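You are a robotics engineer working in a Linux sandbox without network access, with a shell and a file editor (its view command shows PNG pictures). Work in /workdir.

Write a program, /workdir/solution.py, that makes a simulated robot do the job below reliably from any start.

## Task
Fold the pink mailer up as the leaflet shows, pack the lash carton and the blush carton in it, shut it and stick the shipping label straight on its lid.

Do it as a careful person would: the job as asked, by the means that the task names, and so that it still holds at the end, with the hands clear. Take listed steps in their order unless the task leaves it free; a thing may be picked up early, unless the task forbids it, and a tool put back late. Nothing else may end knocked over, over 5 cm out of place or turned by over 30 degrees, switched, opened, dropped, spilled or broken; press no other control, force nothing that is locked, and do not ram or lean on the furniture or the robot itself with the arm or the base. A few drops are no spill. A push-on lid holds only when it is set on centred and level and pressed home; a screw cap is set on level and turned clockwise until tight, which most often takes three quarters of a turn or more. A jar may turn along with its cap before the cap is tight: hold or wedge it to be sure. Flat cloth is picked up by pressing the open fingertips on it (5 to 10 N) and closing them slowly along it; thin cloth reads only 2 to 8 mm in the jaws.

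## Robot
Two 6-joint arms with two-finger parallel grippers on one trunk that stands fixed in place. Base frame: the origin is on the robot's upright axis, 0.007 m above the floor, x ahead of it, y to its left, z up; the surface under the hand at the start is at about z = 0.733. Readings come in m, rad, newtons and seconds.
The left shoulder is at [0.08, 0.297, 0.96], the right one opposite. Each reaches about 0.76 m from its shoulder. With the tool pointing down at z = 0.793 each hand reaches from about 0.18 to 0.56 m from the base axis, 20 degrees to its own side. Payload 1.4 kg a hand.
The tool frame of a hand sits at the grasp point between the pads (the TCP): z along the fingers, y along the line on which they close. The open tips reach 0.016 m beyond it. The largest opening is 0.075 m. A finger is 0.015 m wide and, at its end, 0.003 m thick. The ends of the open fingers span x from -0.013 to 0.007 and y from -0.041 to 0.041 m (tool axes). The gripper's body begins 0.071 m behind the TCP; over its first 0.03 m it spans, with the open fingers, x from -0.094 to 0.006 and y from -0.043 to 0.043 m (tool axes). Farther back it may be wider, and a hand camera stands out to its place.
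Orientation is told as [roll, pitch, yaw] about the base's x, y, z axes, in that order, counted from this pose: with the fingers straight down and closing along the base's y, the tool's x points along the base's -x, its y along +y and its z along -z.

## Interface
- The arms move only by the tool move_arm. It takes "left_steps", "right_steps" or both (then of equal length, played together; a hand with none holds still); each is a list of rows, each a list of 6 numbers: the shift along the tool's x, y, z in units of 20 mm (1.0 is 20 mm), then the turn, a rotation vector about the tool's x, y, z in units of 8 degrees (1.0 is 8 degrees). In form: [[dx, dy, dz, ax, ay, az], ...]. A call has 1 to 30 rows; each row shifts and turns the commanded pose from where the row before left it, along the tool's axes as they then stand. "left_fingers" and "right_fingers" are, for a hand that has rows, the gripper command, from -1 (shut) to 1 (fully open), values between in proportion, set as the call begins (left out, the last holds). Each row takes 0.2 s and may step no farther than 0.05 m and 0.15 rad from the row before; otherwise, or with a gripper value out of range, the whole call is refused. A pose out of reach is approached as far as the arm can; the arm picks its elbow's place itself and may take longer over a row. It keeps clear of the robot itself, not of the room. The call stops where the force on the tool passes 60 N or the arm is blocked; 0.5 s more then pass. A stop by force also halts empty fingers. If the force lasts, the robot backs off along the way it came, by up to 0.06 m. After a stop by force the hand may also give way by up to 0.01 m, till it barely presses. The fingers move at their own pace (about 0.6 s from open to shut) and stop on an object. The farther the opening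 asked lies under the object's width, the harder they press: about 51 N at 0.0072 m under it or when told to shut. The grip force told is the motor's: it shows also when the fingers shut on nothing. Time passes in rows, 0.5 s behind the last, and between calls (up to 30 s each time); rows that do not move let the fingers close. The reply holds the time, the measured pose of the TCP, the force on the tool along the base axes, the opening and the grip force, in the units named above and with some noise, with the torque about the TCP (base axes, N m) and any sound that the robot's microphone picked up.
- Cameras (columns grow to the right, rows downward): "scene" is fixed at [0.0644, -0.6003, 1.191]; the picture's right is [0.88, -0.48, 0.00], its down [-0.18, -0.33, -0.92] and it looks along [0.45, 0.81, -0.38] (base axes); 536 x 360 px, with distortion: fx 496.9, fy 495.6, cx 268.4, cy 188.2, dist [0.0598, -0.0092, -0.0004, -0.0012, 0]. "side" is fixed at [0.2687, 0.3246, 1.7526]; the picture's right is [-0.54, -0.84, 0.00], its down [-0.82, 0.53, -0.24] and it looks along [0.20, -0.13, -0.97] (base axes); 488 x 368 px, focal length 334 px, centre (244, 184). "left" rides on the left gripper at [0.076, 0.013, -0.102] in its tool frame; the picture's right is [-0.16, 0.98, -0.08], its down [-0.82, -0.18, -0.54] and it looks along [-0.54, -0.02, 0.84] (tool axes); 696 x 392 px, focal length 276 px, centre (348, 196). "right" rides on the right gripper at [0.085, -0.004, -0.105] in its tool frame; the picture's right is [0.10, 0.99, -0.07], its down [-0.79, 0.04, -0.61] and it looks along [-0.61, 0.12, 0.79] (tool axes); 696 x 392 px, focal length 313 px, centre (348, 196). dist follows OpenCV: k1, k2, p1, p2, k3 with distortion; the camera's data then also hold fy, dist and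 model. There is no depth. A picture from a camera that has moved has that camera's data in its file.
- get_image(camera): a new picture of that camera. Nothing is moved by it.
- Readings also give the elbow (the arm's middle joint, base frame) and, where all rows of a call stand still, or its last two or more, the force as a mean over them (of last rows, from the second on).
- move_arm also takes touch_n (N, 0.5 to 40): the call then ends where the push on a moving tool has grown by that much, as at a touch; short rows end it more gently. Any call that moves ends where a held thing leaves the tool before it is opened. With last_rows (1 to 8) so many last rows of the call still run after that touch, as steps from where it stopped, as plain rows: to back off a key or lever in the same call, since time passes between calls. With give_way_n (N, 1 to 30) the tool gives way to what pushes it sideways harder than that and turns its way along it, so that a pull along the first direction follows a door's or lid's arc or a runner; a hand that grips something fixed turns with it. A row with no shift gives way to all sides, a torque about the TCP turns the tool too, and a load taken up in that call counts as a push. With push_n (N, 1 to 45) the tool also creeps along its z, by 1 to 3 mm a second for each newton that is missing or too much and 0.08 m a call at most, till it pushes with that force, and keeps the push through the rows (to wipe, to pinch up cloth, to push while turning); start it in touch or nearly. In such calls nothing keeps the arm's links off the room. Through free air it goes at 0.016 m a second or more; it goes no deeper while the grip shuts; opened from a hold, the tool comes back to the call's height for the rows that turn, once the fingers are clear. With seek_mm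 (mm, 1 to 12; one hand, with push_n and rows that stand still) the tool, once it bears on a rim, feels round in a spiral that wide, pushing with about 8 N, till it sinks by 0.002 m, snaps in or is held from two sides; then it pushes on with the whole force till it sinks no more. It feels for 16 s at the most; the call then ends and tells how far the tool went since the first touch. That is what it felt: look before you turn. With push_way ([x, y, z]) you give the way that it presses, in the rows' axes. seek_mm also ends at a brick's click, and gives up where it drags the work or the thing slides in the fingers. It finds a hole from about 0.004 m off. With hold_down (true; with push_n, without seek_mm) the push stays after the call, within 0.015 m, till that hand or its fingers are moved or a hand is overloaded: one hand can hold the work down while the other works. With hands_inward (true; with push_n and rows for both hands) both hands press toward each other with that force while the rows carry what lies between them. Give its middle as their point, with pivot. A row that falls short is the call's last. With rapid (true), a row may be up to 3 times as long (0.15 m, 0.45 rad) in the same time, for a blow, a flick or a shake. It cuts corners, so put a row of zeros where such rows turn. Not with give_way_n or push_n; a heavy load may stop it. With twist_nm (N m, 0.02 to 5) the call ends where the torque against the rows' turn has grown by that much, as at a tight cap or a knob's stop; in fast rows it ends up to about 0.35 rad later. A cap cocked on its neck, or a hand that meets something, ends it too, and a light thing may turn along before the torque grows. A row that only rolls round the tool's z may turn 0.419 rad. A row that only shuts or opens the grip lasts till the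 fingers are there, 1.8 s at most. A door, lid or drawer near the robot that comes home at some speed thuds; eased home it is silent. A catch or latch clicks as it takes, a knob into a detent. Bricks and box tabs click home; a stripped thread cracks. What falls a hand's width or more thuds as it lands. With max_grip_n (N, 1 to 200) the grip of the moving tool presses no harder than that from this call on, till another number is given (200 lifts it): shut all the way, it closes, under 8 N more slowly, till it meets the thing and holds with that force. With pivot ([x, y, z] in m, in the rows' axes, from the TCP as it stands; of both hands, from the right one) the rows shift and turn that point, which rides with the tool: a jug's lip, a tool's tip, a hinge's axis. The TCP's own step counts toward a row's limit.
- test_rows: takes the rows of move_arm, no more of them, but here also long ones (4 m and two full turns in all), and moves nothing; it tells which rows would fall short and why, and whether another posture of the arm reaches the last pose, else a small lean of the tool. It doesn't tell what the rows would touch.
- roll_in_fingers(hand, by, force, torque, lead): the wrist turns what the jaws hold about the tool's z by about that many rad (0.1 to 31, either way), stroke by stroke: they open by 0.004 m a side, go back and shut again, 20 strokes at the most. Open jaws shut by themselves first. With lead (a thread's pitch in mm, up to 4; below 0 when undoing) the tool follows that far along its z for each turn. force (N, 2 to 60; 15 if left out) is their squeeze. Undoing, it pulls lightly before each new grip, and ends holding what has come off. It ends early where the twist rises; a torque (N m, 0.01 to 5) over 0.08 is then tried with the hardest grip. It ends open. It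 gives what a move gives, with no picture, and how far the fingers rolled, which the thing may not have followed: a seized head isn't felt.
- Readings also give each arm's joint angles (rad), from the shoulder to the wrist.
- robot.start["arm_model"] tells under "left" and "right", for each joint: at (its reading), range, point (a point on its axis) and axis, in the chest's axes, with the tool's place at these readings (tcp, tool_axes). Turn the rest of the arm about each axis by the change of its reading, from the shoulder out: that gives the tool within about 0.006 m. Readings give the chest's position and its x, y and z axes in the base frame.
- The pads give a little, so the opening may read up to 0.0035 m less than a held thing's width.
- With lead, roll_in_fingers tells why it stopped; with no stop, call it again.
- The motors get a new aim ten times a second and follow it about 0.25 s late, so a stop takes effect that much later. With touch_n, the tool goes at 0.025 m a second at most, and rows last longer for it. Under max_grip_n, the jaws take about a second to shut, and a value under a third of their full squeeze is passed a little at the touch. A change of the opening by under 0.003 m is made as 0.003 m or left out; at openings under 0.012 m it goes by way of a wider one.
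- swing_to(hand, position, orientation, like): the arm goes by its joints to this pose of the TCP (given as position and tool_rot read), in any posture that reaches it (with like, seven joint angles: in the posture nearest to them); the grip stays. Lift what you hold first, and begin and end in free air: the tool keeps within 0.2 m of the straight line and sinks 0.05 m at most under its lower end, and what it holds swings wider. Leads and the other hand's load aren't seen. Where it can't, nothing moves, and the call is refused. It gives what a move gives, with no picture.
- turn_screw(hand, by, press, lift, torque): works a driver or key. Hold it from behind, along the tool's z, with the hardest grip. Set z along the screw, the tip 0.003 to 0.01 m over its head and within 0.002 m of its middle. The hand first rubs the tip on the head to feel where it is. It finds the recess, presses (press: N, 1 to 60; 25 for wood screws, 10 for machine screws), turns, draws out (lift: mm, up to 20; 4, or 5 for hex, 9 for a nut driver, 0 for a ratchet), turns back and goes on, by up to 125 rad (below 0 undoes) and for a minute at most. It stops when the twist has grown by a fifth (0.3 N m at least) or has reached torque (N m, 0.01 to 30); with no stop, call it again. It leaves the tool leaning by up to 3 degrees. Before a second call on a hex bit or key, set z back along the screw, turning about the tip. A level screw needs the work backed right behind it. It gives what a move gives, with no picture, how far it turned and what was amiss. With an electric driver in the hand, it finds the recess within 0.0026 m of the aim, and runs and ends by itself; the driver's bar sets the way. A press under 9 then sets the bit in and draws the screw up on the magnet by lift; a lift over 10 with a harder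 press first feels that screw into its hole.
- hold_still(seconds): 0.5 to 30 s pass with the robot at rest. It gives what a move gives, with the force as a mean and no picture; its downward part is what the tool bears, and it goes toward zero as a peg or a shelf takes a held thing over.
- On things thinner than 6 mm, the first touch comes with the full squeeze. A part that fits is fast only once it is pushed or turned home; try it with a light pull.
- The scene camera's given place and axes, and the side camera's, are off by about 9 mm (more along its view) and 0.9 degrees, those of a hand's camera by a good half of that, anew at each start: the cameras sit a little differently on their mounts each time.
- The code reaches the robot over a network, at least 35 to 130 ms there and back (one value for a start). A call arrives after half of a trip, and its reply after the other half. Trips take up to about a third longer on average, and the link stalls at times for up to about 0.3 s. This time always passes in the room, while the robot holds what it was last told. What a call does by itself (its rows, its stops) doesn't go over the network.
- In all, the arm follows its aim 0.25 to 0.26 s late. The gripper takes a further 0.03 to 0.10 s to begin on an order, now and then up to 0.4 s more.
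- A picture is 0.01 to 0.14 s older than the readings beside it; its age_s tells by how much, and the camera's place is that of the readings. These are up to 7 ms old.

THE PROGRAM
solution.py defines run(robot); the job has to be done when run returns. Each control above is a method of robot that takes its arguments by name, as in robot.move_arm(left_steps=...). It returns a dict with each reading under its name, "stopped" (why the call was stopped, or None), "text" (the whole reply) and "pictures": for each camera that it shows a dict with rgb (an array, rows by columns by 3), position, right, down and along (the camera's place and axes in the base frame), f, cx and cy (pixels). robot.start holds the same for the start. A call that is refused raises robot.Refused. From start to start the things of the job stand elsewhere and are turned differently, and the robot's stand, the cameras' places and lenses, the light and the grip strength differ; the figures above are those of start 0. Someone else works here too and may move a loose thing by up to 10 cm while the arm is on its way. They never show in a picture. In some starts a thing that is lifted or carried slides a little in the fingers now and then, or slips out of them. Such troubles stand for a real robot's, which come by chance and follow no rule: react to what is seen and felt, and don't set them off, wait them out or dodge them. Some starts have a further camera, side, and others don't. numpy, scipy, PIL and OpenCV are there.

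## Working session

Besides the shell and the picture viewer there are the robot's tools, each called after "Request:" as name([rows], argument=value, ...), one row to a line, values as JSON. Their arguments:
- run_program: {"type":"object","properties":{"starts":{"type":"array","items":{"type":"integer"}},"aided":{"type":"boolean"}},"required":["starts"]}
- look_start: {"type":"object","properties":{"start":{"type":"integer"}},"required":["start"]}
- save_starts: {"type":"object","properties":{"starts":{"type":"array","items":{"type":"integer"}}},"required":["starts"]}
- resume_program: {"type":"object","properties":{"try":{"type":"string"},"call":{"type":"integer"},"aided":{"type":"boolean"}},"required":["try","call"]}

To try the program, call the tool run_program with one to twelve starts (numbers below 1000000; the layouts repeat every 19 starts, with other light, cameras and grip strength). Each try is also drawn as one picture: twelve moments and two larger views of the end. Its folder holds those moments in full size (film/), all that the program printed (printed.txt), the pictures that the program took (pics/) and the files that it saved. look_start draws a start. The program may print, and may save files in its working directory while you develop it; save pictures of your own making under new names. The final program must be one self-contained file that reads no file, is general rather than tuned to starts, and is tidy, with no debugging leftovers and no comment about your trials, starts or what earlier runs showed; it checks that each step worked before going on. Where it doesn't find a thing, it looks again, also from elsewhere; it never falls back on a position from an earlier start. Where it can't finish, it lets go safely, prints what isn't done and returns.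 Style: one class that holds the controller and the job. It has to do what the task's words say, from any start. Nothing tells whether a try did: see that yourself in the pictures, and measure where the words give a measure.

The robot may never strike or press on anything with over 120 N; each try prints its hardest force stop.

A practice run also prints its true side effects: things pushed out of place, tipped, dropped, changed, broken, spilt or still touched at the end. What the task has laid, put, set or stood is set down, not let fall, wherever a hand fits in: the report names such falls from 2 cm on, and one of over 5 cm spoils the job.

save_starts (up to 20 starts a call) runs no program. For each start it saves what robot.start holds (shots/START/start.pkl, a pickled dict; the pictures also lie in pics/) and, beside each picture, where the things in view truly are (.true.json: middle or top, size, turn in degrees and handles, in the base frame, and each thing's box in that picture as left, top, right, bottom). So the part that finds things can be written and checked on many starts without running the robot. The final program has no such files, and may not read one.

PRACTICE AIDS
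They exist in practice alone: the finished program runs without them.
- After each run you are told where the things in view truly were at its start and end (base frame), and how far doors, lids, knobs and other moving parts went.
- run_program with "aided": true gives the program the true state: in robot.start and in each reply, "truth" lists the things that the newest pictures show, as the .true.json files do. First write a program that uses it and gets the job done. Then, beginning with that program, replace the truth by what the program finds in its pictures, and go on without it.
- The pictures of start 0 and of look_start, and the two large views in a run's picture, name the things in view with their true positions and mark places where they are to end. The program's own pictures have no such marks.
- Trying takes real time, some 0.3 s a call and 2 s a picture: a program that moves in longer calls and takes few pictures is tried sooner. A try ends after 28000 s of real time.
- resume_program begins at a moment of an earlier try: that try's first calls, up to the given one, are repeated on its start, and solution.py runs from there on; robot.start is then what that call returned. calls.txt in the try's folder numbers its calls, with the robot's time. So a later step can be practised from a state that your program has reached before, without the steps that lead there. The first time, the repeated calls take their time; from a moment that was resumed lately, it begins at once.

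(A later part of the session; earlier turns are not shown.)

```bash
cd /workdir && for r in runs/110_* runs/119_*; do echo -n "${r:5} "; awk '/== state.*walls/{p=1} /== state.*rside|TROUBLE/{if(p)exit} p' $r/out.txt | grep -E "\] (astride|pulled|by|lifted|pinch|up|off|seen|under|105|soft|pressed|25)" | awk '/astride/{q=1} q' | sed -E 's/^\[[^]]*\] ([a-z0-9]{2})[a-z0-9]*.* bw=([0-9]+).*/\1\2/' | tr '\n' ' '; echo; done; awk '/== state.*walls/{p=1} p' runs/119_start311/out.txt | H='liw|lwt|low|lbe|lfe|llw|tf' W=150 ./y.sh | head -24 | grep -vE " round | at "; ./x.sh 119_start307 176 186 | sed -E 's/ (rbe|rfe|low|lwt|liw)=-?[0-9]+//g' > /dev/null; H='lbe|lfe|llw|rbe|rfe|low|lwt|liw' ./x.sh 119_start307 176 186
```

```text
110_start305 as82 pu92 by89 li87 pi87 up86 of85 se85 un85 up85 1085 so86 so86 pr86 se87 2588 of88 se88 
110_start307 as82 pu92 by92 li88 pi87 up87 of86 se86 un86 up86 1086 so86 pr86 pr86 pr86 pr86 pr86 se86 2588 of88 se88 
110_start308 as82 pu92 by92 li89 pi88 up88 of88 se88 un88 up88 1088 so87 pr87 pr87 pr87 pr87 pr87 se87 2588 of88 se88 
110_start309 as82 pu92 by90 li88 pi87 up87 of86 se86 un86 up86 1086 so86 so86 pr87 se88 2588 of88 se88 
110_start310 as82 pu92 by92 li89 pi88 up88 of88 se88 un88 up88 1088 so88 pr88 pr88 pr88 pr88 pr88 se88 2588 of88 se88 
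110_start314 as82 pu92 by92 li89 pi88 up88 of87 se87 un87 up87 1087 so87 pr87 pr87 pr87 pr87 pr87 se87 2588 of88 se88 
110_start316 as82 pu92 by92 li89 pi88 up88 of87 se87 un87 up87 1087 so87 pr87 pr87 pr87 pr87 pr87 se87 2588 of88 se88 
110_start317 as81 pu92 by90 li88 pi87 up87 of86 se86 un86 up86 1086 so86 pr86 pr86 pr86 pr86 pr86 se86 2588 of88 se88 
110_start318 as82 pu92 by88 li86 pi86 up85 of84 se84 un84 up84 1084 so84 pr84 pr84 pr84 pr84 pr84 se84 2584 of84 so84 pr84 pr84 pr84 pr84 pr84 se84 2588 of88 se88 
110_start319 as82 pu92 by92 li89 pi88 up88 of88 se88 un88 up87 1087 so87 pr87 pr87 pr87 pr87 pr87 se87 2588 of88 se88 
110_start320 as82 pu92 by92 li89 pi88 up88 of88 se88 un88 up88 1088 so88 pr88 pr88 pr88 pr88 se88 2588 of88 se88 
110_start321 as82 pu92 by92 li89 pi88 up88 of88 se88 un88 up88 1088 so88 pr88 pr88 pr88 pr88 pr88 se88 2588 of88 se88 
119_start304 as82 pu92 by90 li88 pi88 up87 of87 se87 un87 up86 1086 so86 pr87 se88 2588 of88 se88 
119_start306 as82 pu92 by92 li89 pi88 up88 of88 se88 un88 up88 1088 so87 pr87 pr87 pr87 pr87 pr87 se88 2588 of88 se88 
119_start307 as82 pu92 by92 li87 pi86 up86 of84 se82 un82 up82 1082 so83 pr83 pr83 pr83 pr83 pr83 se82 
119_start308 as82 pu92 by92 li90 pi89 up89 of89 se89 un89 up89 1089 so89 pr89 pr89 pr89 pr89 se89 2589 of89 se89 
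119_start309 as82 pu92 by91 li88 pi88 up87 of86 se86 un86 up86 1086 so86 pr86 pr86 pr86 pr86 pr86 se86 2588 of88 se88 
119_start310 as82 pu92 by92 li89 pi88 up88 of88 se88 un88 up88 1088 so87 pr87 pr87 se88 2588 of88 se88 
119_start311 as67 pu92 by85 li81 pi80 up79 of78 se78 un78 up78 1079 so83 pr83 pr83 pr83 pr82 pr82 se80 
119_start312 as82 pu92 by92 li89 pi88 up88 of87 se87 un87 up87 1087 so87 pr87 pr87 pr87 se88 2588 of88 se88 
119_start313 as82 pu92 by92 li88 pi88 up88 of87 se87 un87 up87 1087 so87 pr87 se88 2588 of88 se88 
119_start315 as82 pu92 by92 li89 pi88 up88 of87 se87 un87 up87 1087 so87 pr88 se88 2588 of88 se88 
119_start318 as82 pu92 by88 li86 pi86 up85 of84 se84 un84 up83 1083 so84 pr84 pr84 pr84 pr84 pr84 se84 2584 of84 so84 pr84 pr84 pr84 pr84 pr84 se84 2588 of88 se88 
119_start321 as82 pu92 by90 li88 pi88 up88 of88 se88 un88 up88 1088 so88 pr88 pr88 pr88 pr87 pr87 se87 2588 of88 se88 
== state 167 walls
170 grip l[-1 -1 -2] w2.2 box[1 0 0] -1 bw=84 fw=62
172 hold l[1 0 -2] w2.2 box[3 0 0] 1 bw=83 fw=86 l=-26
177 seen 2% box[0 0 0] 3 bw=83 fw=86 l=-26 rbe=-17
180 90 r[-9 7 11] w0.0 box[0 -1 0] -1 bw=84 fw=86 rbe=111
181 140 r[0 15 16] w0.0 box[0 -1 0] -1 bw=62 fw=86 l=-26 rbe=148
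182 off r[-1 1 2] w0.0 box[0 -1 0] -1 bw=67 fw=86 rbe=77
188 seen 2% box[0 1 0] 0 bw=67 fw=86 l=-26 rbe=77
191 90 r[-9 -11 3] w0.0 box[0 1 0] 0 bw=67 fw=86 rbe=77 rfe=106
192 140 r[5 -8 1] w0.0 box[-1 1 0] 0 bw=67 fw=87 rbe=77 rfe=168
193 off r[1 -2 -3] w0.0 box[-1 1 0] 0 bw=67 fw=86 rbe=77 rfe=88
199 seen 2% box[0 0 0] 0 bw=67 fw=86 l=-26 rbe=77 rfe=88
200 astride r[-3 -2 2] w34.0 box[0 0 0] 0 bw=67 fw=86 rbe=77 rfe=88
202 pulled r[-5 -4 10] w4.6 box[4 0 3] -3 tilt3 bw=92 fw=89 rbe=87 rfe=88
204 by r[1 -1 -1] w65.6 box[2 1 0] -2 bw=85 fw=86 rbe=77 rfe=87
206 lifted l[-2 -5 -5] w2.7 box[3 -11 30] -3 tilt10 bw=81 fw=39 rbe=77 rfe=87 BENT{'l': 4}
209 pinch r[-9 7 7] w2.1 l[-1 2 -2] w2.2 box[0 2 2] -1 tilt2 bw=80 fw=88 rbe=77 rfe=87 riw=3 row=30 rwt=4 BENT{'l': 4}
210 up r[2 6 2] w2.1 l[1 1 -1] w2.2 box[2 1 3] -1 tilt2 bw=79 fw=88 rbe=90 rfe=90 row=90 rwt=3
212 off r[-5 1 -1] w30.1 l[-2 0 -2] w2.2 box[0 -1 0] -1 bw=78 fw=86 rbe=77 rfe=88 row=44
176 pinch r[-8 2 4] w2.1 l[0 -4 -8] w2.1 box[12 -7 3] -3 tilt3 bw=86 fw=89 row=33 rwt=4
177 up r[9 4 -3] w2.1 l[0 -3 -6] w2.1 box[11 -5 9] -2 tilt5 bw=86 fw=91 row=90 rwt=4
179 off r[-2 0 -1] w30.1 l[-1 -4 -7] w2.1 box[12 -7 3] -3 tilt2 bw=84 fw=87 row=44
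 ! 180 264.4 ['stopped in row 5 (right hand): the held thing left the tool; the commanded pose is now the measured one']
```

```bash
cd /workdir && wc -l src/*.py && cat src/h_job.py
```

```text
   421 src/a_head.py
   185 src/b_core.py
   142 src/c_calib.py
   202 src/c_see.py
   116 src/c_track.py
   122 src/d_plan.py
   323 src/e_fold.py
   116 src/f_lid.py
   144 src/f_pack.py
    55 src/g_label.py
   165 src/h_job.py
     4 src/z_run.py
  1995 total

    # ---------------------------------------------------------------- the job, stage by stage

    def survey(self):
        self.look_round(self.calibrate())
        self.find_label()
        self.plan_places(); dprint({k: v[:2, 3].round().tolist() for k, v in self.places.items()}, self.corner[:2, 3])

    def lay_out(self):
        self.clear_room()
        self.locate(SIDE)
        self.bring_blank()

    def raise_walls(self):
        angles = self.angles
        if max(angles["front"], angles["back"]) < 12:
            self.bring_blank()
            self.bend_back_wall(self.places["walls"])
            self.locate(["left"], {"back": 22, "left back ear": 22})
            require(angles["back"] >= 12, "the back wall stayed flat")
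        if angles["front"] < 20:
            self.raise_front_wall()
        else:
            self.take_front_wall("right", partial(self.on_front_wall, "right", max(40, angles["front"])))
        self.crease_front_wall()
        self.raise_back_wall()
        self.leave_front_wall("right")
        self.locate(SIDE, {"front": 61, "back": 90, "lid": -32, "left back ear": -41, "right back ear": -41, "left front ear": 16})
        require(angles["front"] > 40 and angles["back"] > 70, "a wall sprang back too far")

    def build_side(self, hand):
        angles, outer, inner = self.angles, hand + " outer", hand + " inner"
        self.hold_front_wall(OTHER[hand], self.places[hand])
        self.locate([hand])
        self.heard = []
        if angles[outer] < 75:
            for berth, wall in product((0, 4, 8), ("back", "front")):
                if angles[f"{hand} {wall} ear"] < 68:
                    self.fold_ear(hand, wall, berth)
                    self.locate([hand], {f"{hand} {wall} ear": 85})
            require(min(angles[hand + " back ear"], angles[hand + " front ear"]) >= 62, "an ear sprang back too far")
            if angles[outer] < 28:
                if not self.rolled:
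                    self.right_back_wall(hand)
                self.lift_side(hand)
                self.locate([hand], {outer: 44, inner: 0})
                require(angles[outer] >= 28, "the outer wall stayed down")
            self.roll_side(hand)
            self.lock_side(hand)
        for tries in range(3):
            self.locate([hand], {outer: 90, inner: 86})
            require(angles[outer] >= 75, "the inner wall did not lock")
            self.press_ridge(hand)
            if self.clicked() or tries == 2:
                break
            self.lock_side(hand, above=True)
        self.leave_front_wall(OTHER[hand])
        self.locate(SIDE, {outer: 90, inner: 90})
        require(angles[outer] >= 75, "the side came open again")
        loose = set(self.loose_creases()) | {hand + " top"}
        self.rolled.add(hand)
        angles.update(dict.fromkeys(loose - set(self.loose_creases()), 90))

    def pack(self):
        self.move(right=[self.near("right", (-260, -80, 150), slant(20, 25), slant(90, -120))])
        shifts = dict.fromkeys(CARTONS, 0)
        for _ in range(12):
            self.look_into_tray()
            name = next((name for name in CARTONS if self.jut(name) > 1 + 1.5 * shifts[name]), None)
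            if name is None:
                return self.locate(SIDE)
            if self.in_tray(self.cartons[name][0]):
                self.shift_carton(name)
                shifts[name] += 1
            else:
                self.bring_carton(name)
        raise RuntimeError("a carton is not in its place in the tray")

    def bend_flaps(self, hand):
        """Folds the lid's wing on a hand's side; the right hand then creases the tuck flap too."""
        angles, wing = self.angles, hand + " wing"
        self.hold_front_wall(OTHER[hand], self.places["lid"] if hand == "left" else None)
        self.locate([hand])
        if angles[wing] < 40:
            self.turn_wing(hand)
        for least in (85, 83, 80):
            if angles[wing] < least:
                self.fold_wing(hand)
                self.locate([hand], {wing: 85})
        require(angles[wing] >= 80, "the wing sprang back too far")
        if hand == "right":
            self.fold_tuck(hand)
        self.leave_front_wall(OTHER[hand])
        self.locate(SIDE, {"lid": 0, "tuck": 44} if hand == "right" else ())
        require(hand == "left" or angles["tuck"] > 25, "the tuck flap sprang back too far")

    def shut(self):
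        if self.angles["lid"] < 30:
            self.lower_lid()
            self.locate(SIDE, {"lid": 43, "tuck": self.angles["tuck"]})
        if self.angles["lid"] < 66:
            self.tuck_in()
        self.press_lid()
        self.angles["tuck"] = 90
        self.locate(SIDE, {"lid": 90})
        require(self.angles["lid"] > 84, "the lid is not home")

    def stick_label(self):
        if not self.label_on_lid():
            self.lay_label(*self.take_label())
            require(self.label_on_lid(), "the label does not lie straight on the lid")

    def label_on_lid(self):
        views = self.look_from(left=self.on_top("left", 25, 0, 70))
        label = self.trace_label(views, self.box @ pose((0, 0, LID_TOP)), hidden=-99); cartons(self); dprint('on lid', label is not None and ((invert(self.box) @ label)[:2, 3], wrap(yaw_of(label) - yaw_of(self.box)) / DEG))
        self.move(speed=220, left=[self.stand_by("left")])
        return label is not None and abs(wrap(yaw_of(label) - yaw_of(self.box))) < 8 * DEG

    def back_off(self):
        """Puts back what a hand carries, lets go of the mailer and takes both hands clear."""
        for hand in sorted(SIDE, key=lambda name: -self.load[name][0, 2]):
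            with suppress(RuntimeError):
                if hand in self.way_back:
                    self.move(speed=100, **{hand: self.rise(hand, 90) + self.way_back.pop(hand)})
            with suppress(RuntimeError):
                here = self.tip(hand)
                self.move(fingers={hand: min(75, self.opening(hand) + 30)}, **{hand: [(here, SLACK)] * 3})
                self.move(**{hand: [(here @ pose((0, 0, -45)), SLACK)]})
            with suppress(RuntimeError):
                self.move(**{hand: self.rise(hand)})
            with suppress(RuntimeError):
                self.move(**{hand: [self.stand_by(hand)]})

    def stages(self):
        return {"finding the things": self.survey,
                "laying the blank out": self.lay_out,
                "raising the front and back walls": self.raise_walls,
                "folding the right side": partial(self.build_side, "right"),
                "folding the left side": partial(self.build_side, "left"),
                "packing the cartons": self.pack,
                "folding the left wing": partial(self.bend_flaps, "left"),
                "folding the right wing and the tuck flap": partial(self.bend_flaps, "right"),
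                "shutting the lid": self.shut,
                "sticking the label on": self.stick_label}

    def attempt(self, name, stage):
        """Does a stage; after a trouble it backs off, sees how things stand and tries again. Tells whether it worked."""
        for tries in range(4):
            try:
                if tries and self.places:
                    self.locate(SIDE, self.angles)
                stage()
                return True
            except (RuntimeError, self.robot.Refused) as trouble:
                print(f"Trouble while {name}: {trouble}."); troubled(self)
                self.back_off()
        return False

    def work(self):
        stages = self.stages()
        for index, (name, stage) in enumerate(stages.items()):
            if not self.attempt(name, stage):
                print("Not done: " + ", ".join(list(stages)[index:]) + ".")
                return
        print("The mailer is folded, packed, shut and labelled.")
```

```bash
cd /workdir && cat src/e_fold.py
```

```text
    # ---------------------------------------------------------------- path points on the mailer

    def near(self, hand, place, along, camera=(0, -1, 0), push=(0, 0, 0), pad=(0, 0, 0), on=BASE, at=None):
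        """A path point in the mailer's frame, given for the left hand and mirrored for the right.

        pad leads from place to the middle of the jaws; on is a panel's frame that carries it all along.
        """
        mirror = np.diag([SIDE[hand], 1, 1])
        flip = mirror @ on[:3, :3]
        rot = aimed(flip @ along, flip @ camera)
        shift = rot[:, 1] * np.sign(rot[:, 1] @ flip @ pad) * np.linalg.norm(pad)
        return spot(self.box, mirror @ carry(on, place) + shift, rot, mirror @ push, None if at is None else mirror @ at)

    def panel(self, name, **angles):
        """A panel's frame in the mailer's, with some creases at other angles; wing stands for the left wing."""
        return folded({**self.angles, **angles, "left wing": angles.get("wing", 0)})[name]

    def place_of(self, hand):
        """Where a hand's fingertips are in the mailer's frame, mirrored for the right hand."""
        return carry(invert(self.box), self.tip(hand)[:3, 3]) * [SIDE[hand], 1, 1]

    def lag(self, hand):
        """How far a hand's fingertips are from their goal, along the base's axes."""
        return (self.tip(hand) - self.goal[hand][0])[:3, 3]

    def shifted(self, hand, by):
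        """The path point, without a push, that lies by so much (mailer's axes, mirrored) from the hand's goal."""
        return pose(self.box[:3, :3] @ (np.array([SIDE[hand], 1, 1]) * by)) @ self.goal[hand][0], SLACK

    def rise(self, hand, height=110):
        """Path points that take the load off a hand and raise it clear of the walls."""
        return [self.shifted(hand, (0, 0, 0)), self.shifted(hand, (0, -10, max(0, height - self.place_of(hand)[2])))]

    def on_floor(self, y, z, press=0):
        return self.near("right", (0, y, z), slant(32, 2), slant(90, -192), (0, 0, -press))

    def hold_floor(self, y):
        """Presses the mailer's floor on the table with the right hand's shut fingers."""
        self.move(fingers={"right": 0}, speed=200, right=[self.on_floor(y, z) for z in (60, 10, 4)] + [self.on_floor(y, 4, 25)]); status(self, "hold", "right")

    def let_go(self, hand, back, width=30):
        """Takes the load off a hand, opens it to width and draws it back."""
        if self.load[hand].any():
            self.move(**{hand: [self.shifted(hand, (0, 0, 0))]})
        self.move(fingers={hand: width}, **{hand: [self.shifted(hand, by) for by in ((0, 0, 0), (0, 0, 0), back)]})

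    def grip(self, hand, force=200):
        """Shuts the jaws where they are; gives the width of what they hold."""
        for _ in range(3):
            self.move(fingers={hand: 0}, squeeze=force, **{hand: [self.goal[hand]] * (2 if force > 50 else 4)})
            if self.reading[hand + "_finger_force"] > 1.2:
                break
        return self.opening(hand)

    def grip_card(self, hand, name):
        require(1 < self.grip(hand) < 12, f"the {hand} hand missed the {name}")

    # ---------------------------------------------------------------- folding the tray

    def by_edge(self, hand, crease, y, pitch=0.0):
        """Gives a function for path points on arcs about the crease of a side panel that lies flat."""
        def arc(radius, angle, lean, inward=0, lift=0, pad=0, z=0):
            c, s = np.cos(angle * DEG), np.sin(angle * DEG)
            return self.near(hand, (crease - radius * c, y, z + radius * s), slant(lean, 0) + [0, pitch, 0], pad=(pad, 0, 0),
                             push=(inward * c + lift * s, 0, lift * c - inward * s))
        return arc

    def prise(self, hand, arc, length, push, top=46):
        """Bends a flat side panel up by its cut edge, so that it stays ajar."""
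        self.move(fingers={hand: 0}, speed=200, **{hand: [arc(length + 8, 0, 3, z=z) for z in (60, 8)]})
        path = [arc(length + 8, 0, 3, 0, -4)] * 2 + [arc(length + 4, 0, 3, 3, -4), arc(length, 0, 3, push + 0.5, -4), arc(length, 0, 3, push, -1)]
        path += [arc(length, a, 3 - 0.4 * a, push, 1.6 * min(1, a / 13)) for a in np.array([0, 0.1, 0.25, 0.5, 0.75, 1]) * top]
        self.move(speed=100, **{hand: path})
        status(self, "V", hand)
        self.move(fingers={hand: 0}, **{hand: [arc(length + 2, top - 6, -10), arc(length + 20, top - 16, 5)]})

    def pinch(self, hand, arc, length, depth=26):
        """Gets a finger under a panel that is ajar and pinches it."""
        self.move(fingers={hand: 30}, **{hand: [arc(length + 20, 16, 35, pad=15), arc(length + 12, 0, 48, pad=15, z=10)]})
        status(self, "before", hand)
        self.move(speed=60, **{hand: [arc(length - 10, 0, 48, 1, 0, 15, z=9)]})
        status(self, "in", hand)
        self.move(speed=80, **{hand: [arc(length - 14, 28, 48, 2, 1, 15), arc(length - depth, 42, 48, 1, 1, 15)]})
        status(self, "under", hand)
        self.move(fingers={hand: 0}, squeeze=200, speed=40, **{hand: [arc(length - depth, 42, 48)]})
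        status(self, "grip", hand)
        return self.opening(hand) > 1

    def on_front_wall(self, hand, angle, push=(0, 0, 0), back=0, lift=0, x=-45, lean=30, draw=1 / 3, at=None):
        """The path point at which a hand has the front wall between its jaws."""
        along = slant(90, 90 - lean)
        return self.near(hand, (x, -82.5, CARD / 2) - back * along, along, (-1, 0, 0), push,
                         on=pose((0, -lift * draw, lift)) @ folded({"front": angle})["front"], at=at)

    def on_wing(self, wall, lid=0, push=(0, 0, 0), depth=0, lift=0, tilt=0, dip=30, rake=11, gap=0, at=None):
        """The path point at which the left hand has the lid's wing between its jaws, the floor tilted about its front edge."""
        frame = pose((0, -56.5 - lift / 3, lift), turn(0, tilt * DEG)) @ pose((0, 56.5, 0))
        frame = frame @ folded({"back": wall - tilt, "lid": lid})["lid"]
        along = turn(1, rake * DEG) @ slant(90, -dip)
        return self.near("left", (-96, 184, CARD / 2) + depth * along, along, (0, -1, 0), push, (0, 0, gap / 2), frame, at)

    def take_ear(self, wall, pitch):
        """Pinches a wall's left ear; gives a function for path points that swing the wall."""
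        way = PANELS[wall][1][1]
        for push in (5.8, 7, 8, 7):
            self.prise("left", self.by_edge("left", -95, 82 * way), 52, push)
            if self.pinch("left", self.by_edge("left", -95, 90 * way, pitch), 52):
                break
            self.let_go("left", (-40, 0, 50))
            self.locate(["left"], {f"left {wall} ear": 0})
        else:
            raise RuntimeError(f"the {wall} wall's ear could not be pinched")
        grasp = invert(self.box) @ self.tip("left")

        def point(angle, push=(0, 0, 0), back=0):
            tip = folded({wall: angle})[wall] @ grasp @ pose((0, 0, -back))
            return spot(self.box, tip[:3, 3], tip[:3, :3], push)
        return point

    def bend_back_wall(self, target):
        """Bends the back wall up a little by its left ear, and draws the blank by that ear to a pose."""
        self.hold_floor(30)
        ear = self.take_ear("back", -0.2)
        self.move(left=[ear(15, (0, -0.5, 2)), ear(35, (0, -1, 1.5)), ear(58, (0, -1, 1)), ear(58, (0, 0, -3))]); status(self, 58, "left"); snap(self, "l")
        self.move(left=[ear(30, (0, 0, -1))])
        self.move(speed=200, right=[self.on_floor(30, 4), self.on_floor(30, 60)]); status(self, "free", "left")
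        self.box = target
        self.move(speed=120, left=[ear(30)], right=[self.on_floor(-36, 60)])
        trim = self.trim["left"]
        self.settle("left", within=3); status(self, "drawn", "left")
        self.hold_floor(-36)
        self.trim["left"] = trim
        self.move(fingers={"left": 26}, left=[ear(30, back=back) for back in (0, 0, 0, 50)]); status(self, "off", "left")

    def raise_front_wall(self):
        """Pulls the front wall up by its left ear and takes it over with the right hand."""
        if not self.load["right"].any():
            self.hold_floor(-36)
        ear = self.take_ear("front", 0.45)
        self.move(left=[ear(15, (0, 0.5, 2)), ear(32, (0, 1, 1.5)), ear(52, (0, 1, 1)), ear(52, (0, 0, -3))]); status(self, 50, "left")
        self.move(fingers={"right": 31}, speed=200, right=self.rise("right", 80) + [self.on_front_wall("right", 56, back=66)]); status(self, "over", "left")
        self.move(speed=60, right=[self.on_front_wall("right", 50, back=55), self.on_front_wall("right", 50)]); snap(self, "f")
        self.grip_card("right", "front wall"); status(self, "pinch", "right")
        self.move(fingers={"left": 26}, left=[ear(50, back=back) for back in (0, 0, 0, 50)]); status(self, "off", "left")

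    def take_front_wall(self, hand, point):
        """Pinches the front wall once it stands up; point gives the hand's path points for how far back it is."""
        self.move(fingers={hand: 42}, speed=200, **{hand: [self.aside(hand), point(back=66)]})
        self.move(**{hand: [point()]})
        self.grip_card(hand, "front wall"); status(self, "grip", hand)

    def crease_front_wall(self):
        """Bends the front wall well beyond upright with the right hand, so that it stays up."""
        wall = lambda angle, press=0: self.on_front_wall("right", angle, (0, 0, -press), at=(-30, -15, 0))
        self.move(right=[wall(70, 6)] + [wall(130, 6)] * 4, left=[self.shifted("left", (-30, 0, 20))]); status(self, "bent", "right"); snap(self, "r t")
        self.move(right=[wall(90, 2), wall(64)])

    def raise_back_wall(self):
        """Swings the blank up by a wing of its lid, pinches that wing and creases the back wall between both hands."""
        wall = lambda *a, **k: self.on_front_wall("right", *a, **k)
        low = lambda x, y, z: self.near("left", (x, y, z), slant(53, 5), pad=(0, 0, 36))
        swing = [(46, 5, 8, 36, -4, 27, 24, 0), (50, 10, 22, 55, 10, 22, 6, 0), (54, 15, 37, 74, 22, 15, 6, 15), (56, 15, 48, 90, 30, 11, 6, 15)]
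        self.box = self.box @ pose((0, -30, 0))
        way = [low(-190, 170, 70), low(-175, 185, 14), low(-96, 190, 14)]
        if self.angles["back"] > 38:
            way, swing = [self.on_wing(self.angles["back"], self.angles["lid"], depth=depth, dip=10, rake=22) for depth in (-70, 0)], []
        self.move(fingers={"left": 72}, speed=200, right=[wall(46)], left=[self.shifted("left", (-20, 0, 40))] + way[:-1]); status(self, "by", "left")
        self.move(speed=100, left=way[-1:]); status(self, "in", "left")
        for front, lift, tilt, angle, dip, rake, gap, away in swing:
            self.box, pull = self.box @ pose((0, away, 0)), 1.3 * slant(180 + angle, 90)
            self.move(fingers={"left": gap + 3}, left=[self.on_wing(angle, 0, pull, 0, lift, tilt, dip, rake, gap)],
                      right=[wall(front, 0.3 * pull, lift=lift)]); status(self, "swung", "left", "right")
        self.grip_card("left", "lid's wing"); status(self, "lid", "left", "right")
        depth = self.place_of("left")[0] + 96 + self.place_of("right")[0] + 45

        def bend(*steps):
            paths = {"left": [], "right": []}
            for front, lift, tilt, angle, lid, pull, press in steps:
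                push = np.array([0, -pull, -press])
                at = (-25, 20, 70 + lift + 1.5 * tilt) if lift else carry(folded({"back": angle})["back"], (-70, 112, 0))
                paths["left"].append(self.on_wing(angle, lid, push, depth, lift, tilt, at=at))
                paths["right"].append(wall(front, -push, lift=lift, at=at) if lift else wall(front, (0, pull, -3), at=(-70, -56.5, 0)))
            self.move(**paths); status(self, f"bend {steps[-1][3:]}", "left", "right"); snap(self, "l")

        bend((62, 25, 30, 96, 0, 4.5, 2.5), (66, 38, 10, 104, 0, 5.5, 3.5), (60, 48, -14, 126, -4, 10, 6))
        bend((60, 12, 0, 140, -14, 11, 7))
        bend((60, 0, 0, 142, -22, 8, 13), (62, 0, 0, 142, -42, 4, 18))
        bend((62, 0, 0, 148, -50, 2, 28))
        for _ in range(7):
            height = self.lag("left")[2]
            self.wait(7); status(self, "held", "left", "right")
            if height - 1.5 < self.lag("left")[2] < -10:
                break
        bend((62, 0, 0, 135, -45, 0, 7), (62, 0, 0, 100, -26, 0.5, 0))
        self.move(fingers={"left": 40}, left=[self.on_wing(94, -24, depth=depth - out) for out in (0, 0, 60)]); status(self, "off", "left")

    def holding(self, hand, angle, press=0, lift=0, back=0):
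        """The path point at which a hand holds the mailer by its front wall."""
        x, lean, short = (-32, 44, 24) if hand in self.rolled else (-40, 40, 6)
        tip, push = self.on_front_wall(hand, angle, (0, 0, -press), back + short, lift, x, lean, 0, (-25, -48, 0))
        return self.held @ invert(self.box) @ tip, push

    def upright(self):
        """The angle at which the front wall is held; leaning in, it would be in the way of the first inner wall."""
        return 89.5 if self.rolled else 86.5

    def hold_front_wall(self, hand, target=None):
        """Pinches the front wall, takes the mailer to a pose and presses it on the table with that wall upright."""
        angle, self.held = self.angles["front"], self.box
        self.take_front_wall(hand, partial(self.holding, hand, angle))
        if target is not None:
            up, self.box, self.held = self.holding(hand, angle - 5, lift=8), target, target
            self.move(**{hand: [up] + [self.holding(hand, angle - 5, lift=8)] * 2})
            if np.linalg.norm(to_rotvec((invert(self.goal[hand][0]) @ self.tip(hand))[:3, :3])) > 0.07:
                self.move(speed=80, **{hand: [self.holding(hand, angle)]}); status(self, "twisted", hand)
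                self.move(fingers={hand: 14}, **{hand: [self.holding(hand, angle)] * 2})
                self.grip_card(hand, "front wall")
        self.move(speed=80, **{hand: [self.holding(hand, angle, 2), self.holding(hand, self.upright(), HOLD)]}); status(self, "hold", hand)
        require(self.opening(hand) > 1, "the front wall slipped out of the jaws")
        self.angles["front"] = self.upright()

    def leave_front_wall(self, hand):
        self.let_go(hand, (-30, 0, 55), 34)
        self.move(speed=200, **{hand: [self.aside(hand)]})

    def fold_ear(self, hand, wall, berth):
        """Goes round an ear's end, by a berth in mm more than usual, and sweeps it in far enough to spring back square."""
        way, name = 1 if wall == "back" else -1, f"left {wall} ear"
        keys = ((self.angles[wall], 46, -10, -72), (88, 49, 50, -42), (88, 48, 84, -97), (85, 51, 87, -87)) if way > 0 else (
            (self.angles[wall], 45, 50, -150), (86, 45, 35, -140), (84, 40, 18, -128), (80, 34, 5, -120))

        def point(angle, pull=0, gap=4, up=0, radius=39):
            tilt, lean, heading, camera = (np.interp(angle, (0, 55, 95, 140), values) for values in zip(*keys))
            frame = folded({wall: tilt, name: angle})[name]
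            return self.near(hand, carry(frame, (-95 - radius, way * (76 + 7 * way), -gap)) + [0, 0, up], slant(lean, heading), slant(90, camera), frame[:3, :3] @ [pull / 4, 0, pull])

        start, gap = min(40, self.angles[f"{hand} {wall} ear"]), 19 + 5 * way + berth
        self.move(fingers={hand: 0}, speed=200, **{hand: [point(0, 0, 23 + 18 * way, 60, 90), point(min(0, start), 0, gap, 6, 72)]}); status(self, "round", hand)
        self.move(speed=100, **{hand: [point(start, 0, gap, 4)]}); status(self, "at", hand)
        self.move(speed=100, **{hand: [point(a, 0.6 + a / 50) for a in (15, 35, 55, 75, 95)]}); status(self, 90, hand)
        self.move(speed=100, **{hand: [point(120, 2.8)] + [point(150, 3.2)] * 3}); status(self, 140, hand); snap(self, "t")
        self.move(**{hand: [point(125, 1), point(100, up=8), point(75, up=14), point(60, gap=14, up=16)]}); status(self, "off", hand)
        self.move(**{hand: [self.shifted(hand, (-70, 0, 30))]})

    def on_strip(self, hand, outer, ridge, radius, lean, pull=0, gap=0, z=-3, pitch=0.55):
        frame = folded({"left outer": outer, "left top": ridge / 2, "left inner": ridge / 2})["left inner"]
        return self.near(hand, carry(frame, (-168 - radius, -12, z)), slant(lean, 0) + [0, pitch, 0], push=frame[:3, :3] @ [0, 0, pull], pad=(-gap / 2, 0, 0))

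    def right_back_wall(self, hand):
        """Pulls the back wall upright by the ear that is folded in."""
        ear = carry(folded({"left back ear": self.angles[hand + " back ear"]})["left back ear"], (-128, 88, CARD / 2))

        def point(wall, back=0, *push):
            return self.near(hand, ear - back * along, along, (0, 0, 1), *push, on=self.panel("back", back=wall))

        along, wall = unit((0.1, -1, -0.6)), self.angles["back"]
        self.move(fingers={hand: 34}, speed=200, **{hand: [point(wall, back) for back in (60, 45, 0)]}); status(self, "astride", hand)
        self.grip(hand, 10)
        self.move(**{hand: [point(100, 0, (0, -0.7, -2))] * 3}); status(self, "pulled", hand)
        self.move(fingers={hand: 34}, **{hand: [point(96, back) for back in (0, 0, 60)]})

    def lift_side(self, hand):
        """Takes a side's strip between the jaws while the other hand lifts the mailer, and bends it up at its foot."""
        def point(outer, ridge, lift=0, pull=0, gap=0, back=0):
            frame, along = folded({"left outer": outer, "left top": ridge / 2, "left inner": ridge / 2})["left inner"], unit((1, 0.6, 0))
            return self.near(hand, (-205, -12, CARD / 2) - back * along, along, push=frame[:3, :3] @ [-pull, 0, lift], pad=(0, 0, gap / 2), on=frame)
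        low = lambda x, z: self.near(hand, (x, -12, z), slant(50, 0) + [0, 0.6, 0], pad=(0, 0, 33))
        other = OTHER[hand]
        lifted = partial(self.holding, other, 90 if self.rolled else 44, 0)
        self.move(fingers={hand: 66}, speed=200, **{hand: [low(-255, 80), low(-250, 10)]}); status(self, "by", hand)
        self.move(**{other: [lifted(42)]})
        self.move(**{other: [lifted(42 - np.clip(self.lag(other)[2], -12, 0))]}); status(self, "lifted", other); snap(self, "F")
        self.move(speed=100, **{hand: [low(-200, 10)]}); status(self, "at", hand)
        self.move(speed=80, **{other: [lifted(0), self.holding(other, self.upright(), HOLD)]})
        self.move(fingers={hand: 0}, squeeze=200, **{hand: [point(10, 28, 1, 1, 50), point(16, 24, 2, 1, 20), point(22, 18, 3, 1)]}); status(self, "pinch", hand, other)
        self.move(**{hand: [point(a, r, 3.5, 1.5) for a, r in ((36, 10), (55, 5), (75, 3), (92, 3), (92, 3), (92, 3))]}); status(self, "up", hand, other); snap(self, "f")
        self.move(**{hand: [point(70, 0, 1), point(50, 0)]})
        self.move(fingers={hand: 30}, **{hand: [point(50, 0, back=back) for back in (0, 0, 45)]}); status(self, "off", hand, other)

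    def roll_side(self, hand):
        """Stands a side's outer wall up and bends the strip over the ears, so that it ends between the open jaws."""
        point = partial(self.on_strip, hand)
        outer, ridge = self.angles[f"{hand} outer"], self.angles[f"{hand} top"] + self.angles[f"{hand} inner"]
        if ridge > 75:
            ridge, lean = max(100, ridge), lambda angle: 15 + 0.6 * (90 - angle)
            self.move(fingers={hand: 62}, **{hand: [point(outer, ridge, 38, lean(outer), 0, 62, z) for z in (-60, -20, -3)]}); status(self, "astride", hand)
            self.move(fingers={hand: 48}, speed=60, **{hand: [point(a, ridge, 38, lean(a), 1, 42) for a in np.linspace(outer, 92, 6)]}); status(self, "up", hand)
            return
        self.move(fingers={hand: 0}, **{hand: [point(outer, ridge, 85, 40, z=-22), point(outer, ridge, 33, 46, z=-18)]}); status(self, "under", hand)
        self.move(**{hand: [point(a, ridge + 4, 33, 46 - (a - 55) * 0.75, (a - 45) / 25) for a in (62, 76, 90)]}); status(self, "up", hand); snap(self, "f")
        self.move(fingers={hand: 64}, **{hand: [point(90, ridge + 12, 37, 18, 1.8, g) for g in (10, 37, 64)]}); status(self, "open", hand)
        self.move(**{hand: [point(90, max(a, ridge + 12), 42, 18, 4, 64) for a in (30, 55)]}); status(self, 55, hand)
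        self.move(fingers={hand: 58}, **{hand: [point(90, a, 38, 8, 4, 58) for a in (80, 105)]}); status(self, 105, hand); snap(self, "f")

    def lock_side(self, hand, above=False):
        """Squeezes a side's inner wall against the outer one, rocking to lift its tabs over the floor, and presses them in."""
        def astride(z, gap, press, y=2, pitch=0.7, lean=0):
            return self.near(hand, (-100 + gap / 2, y, z), (lean, pitch, -1), push=(0, 0, -press), at=(-95, -25, 63) if press > 10 else None)

        if above:
            self.move(fingers={hand: 44}, **{hand: [astride(90, 24, 0, -25), astride(18, 24, 0, -2)]})
        else:
            for gap, z, press in ((48, 39, 5), (38, 26, 5), (29, 17, 1)):
                self.move(fingers={hand: gap}, squeeze=200, **{hand: [astride(z, gap, press, 12 - gap / 2, 0.8 - gap / 200)]}); status(self, gap, hand)
        require(self.lag(hand)[2] < 22, "the jaws did not get astride the side wall")
        rocking = [astride(18, 24 - 14 * share, -1, -2, 0.66, 0.13 * np.sin(np.pi * share)) for share in np.linspace(-0.2, 1.1, 14).clip(0, 1)]
        for squeeze in (24, 36, 200, 200):
            if self.opening(hand) > 13:
                self.move(fingers={hand: 0}, squeeze=squeeze, **{hand: rocking}); status(self, f"soft {squeeze}", hand)
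        if 6 < self.opening(hand) < 13:
            for width, squeeze, press in ((0, 7, 14), (0, 200, 12), (0, 7, 14), (12.5, 7, 16), (12.5, 7, 22)):
                if not self.clicked():
                    self.move(fingers={hand: width}, squeeze=squeeze, **{hand: [astride(12, 10, p) for p in (2, 2, 4, press, press, press, 2)]}); status(self, f"pressed {press}", hand)
        self.move(**{hand: [astride(14, 10, 0)]})
        self.let_go(hand, (0, -20, 90), 40)

    def press_ridge(self, hand):
        """Presses the tabs of a rolled side home."""
        point = lambda z, press=0: self.near(hand, (-89, -8, z), (0.08, 0.45, -1), (-1, 0, 0), (0, 0, -press))
        self.move(fingers={hand: 0}, speed=200, **{hand: [self.aside(hand), point(90), point(74)]})
        for press in (6, 15, 25):
            self.move(**{hand: [point(66, press)] * 2}); status(self, press, hand)
        self.move(speed=200, **{hand: [point(68), point(100), self.aside(hand)]}); status(self, "off")
```

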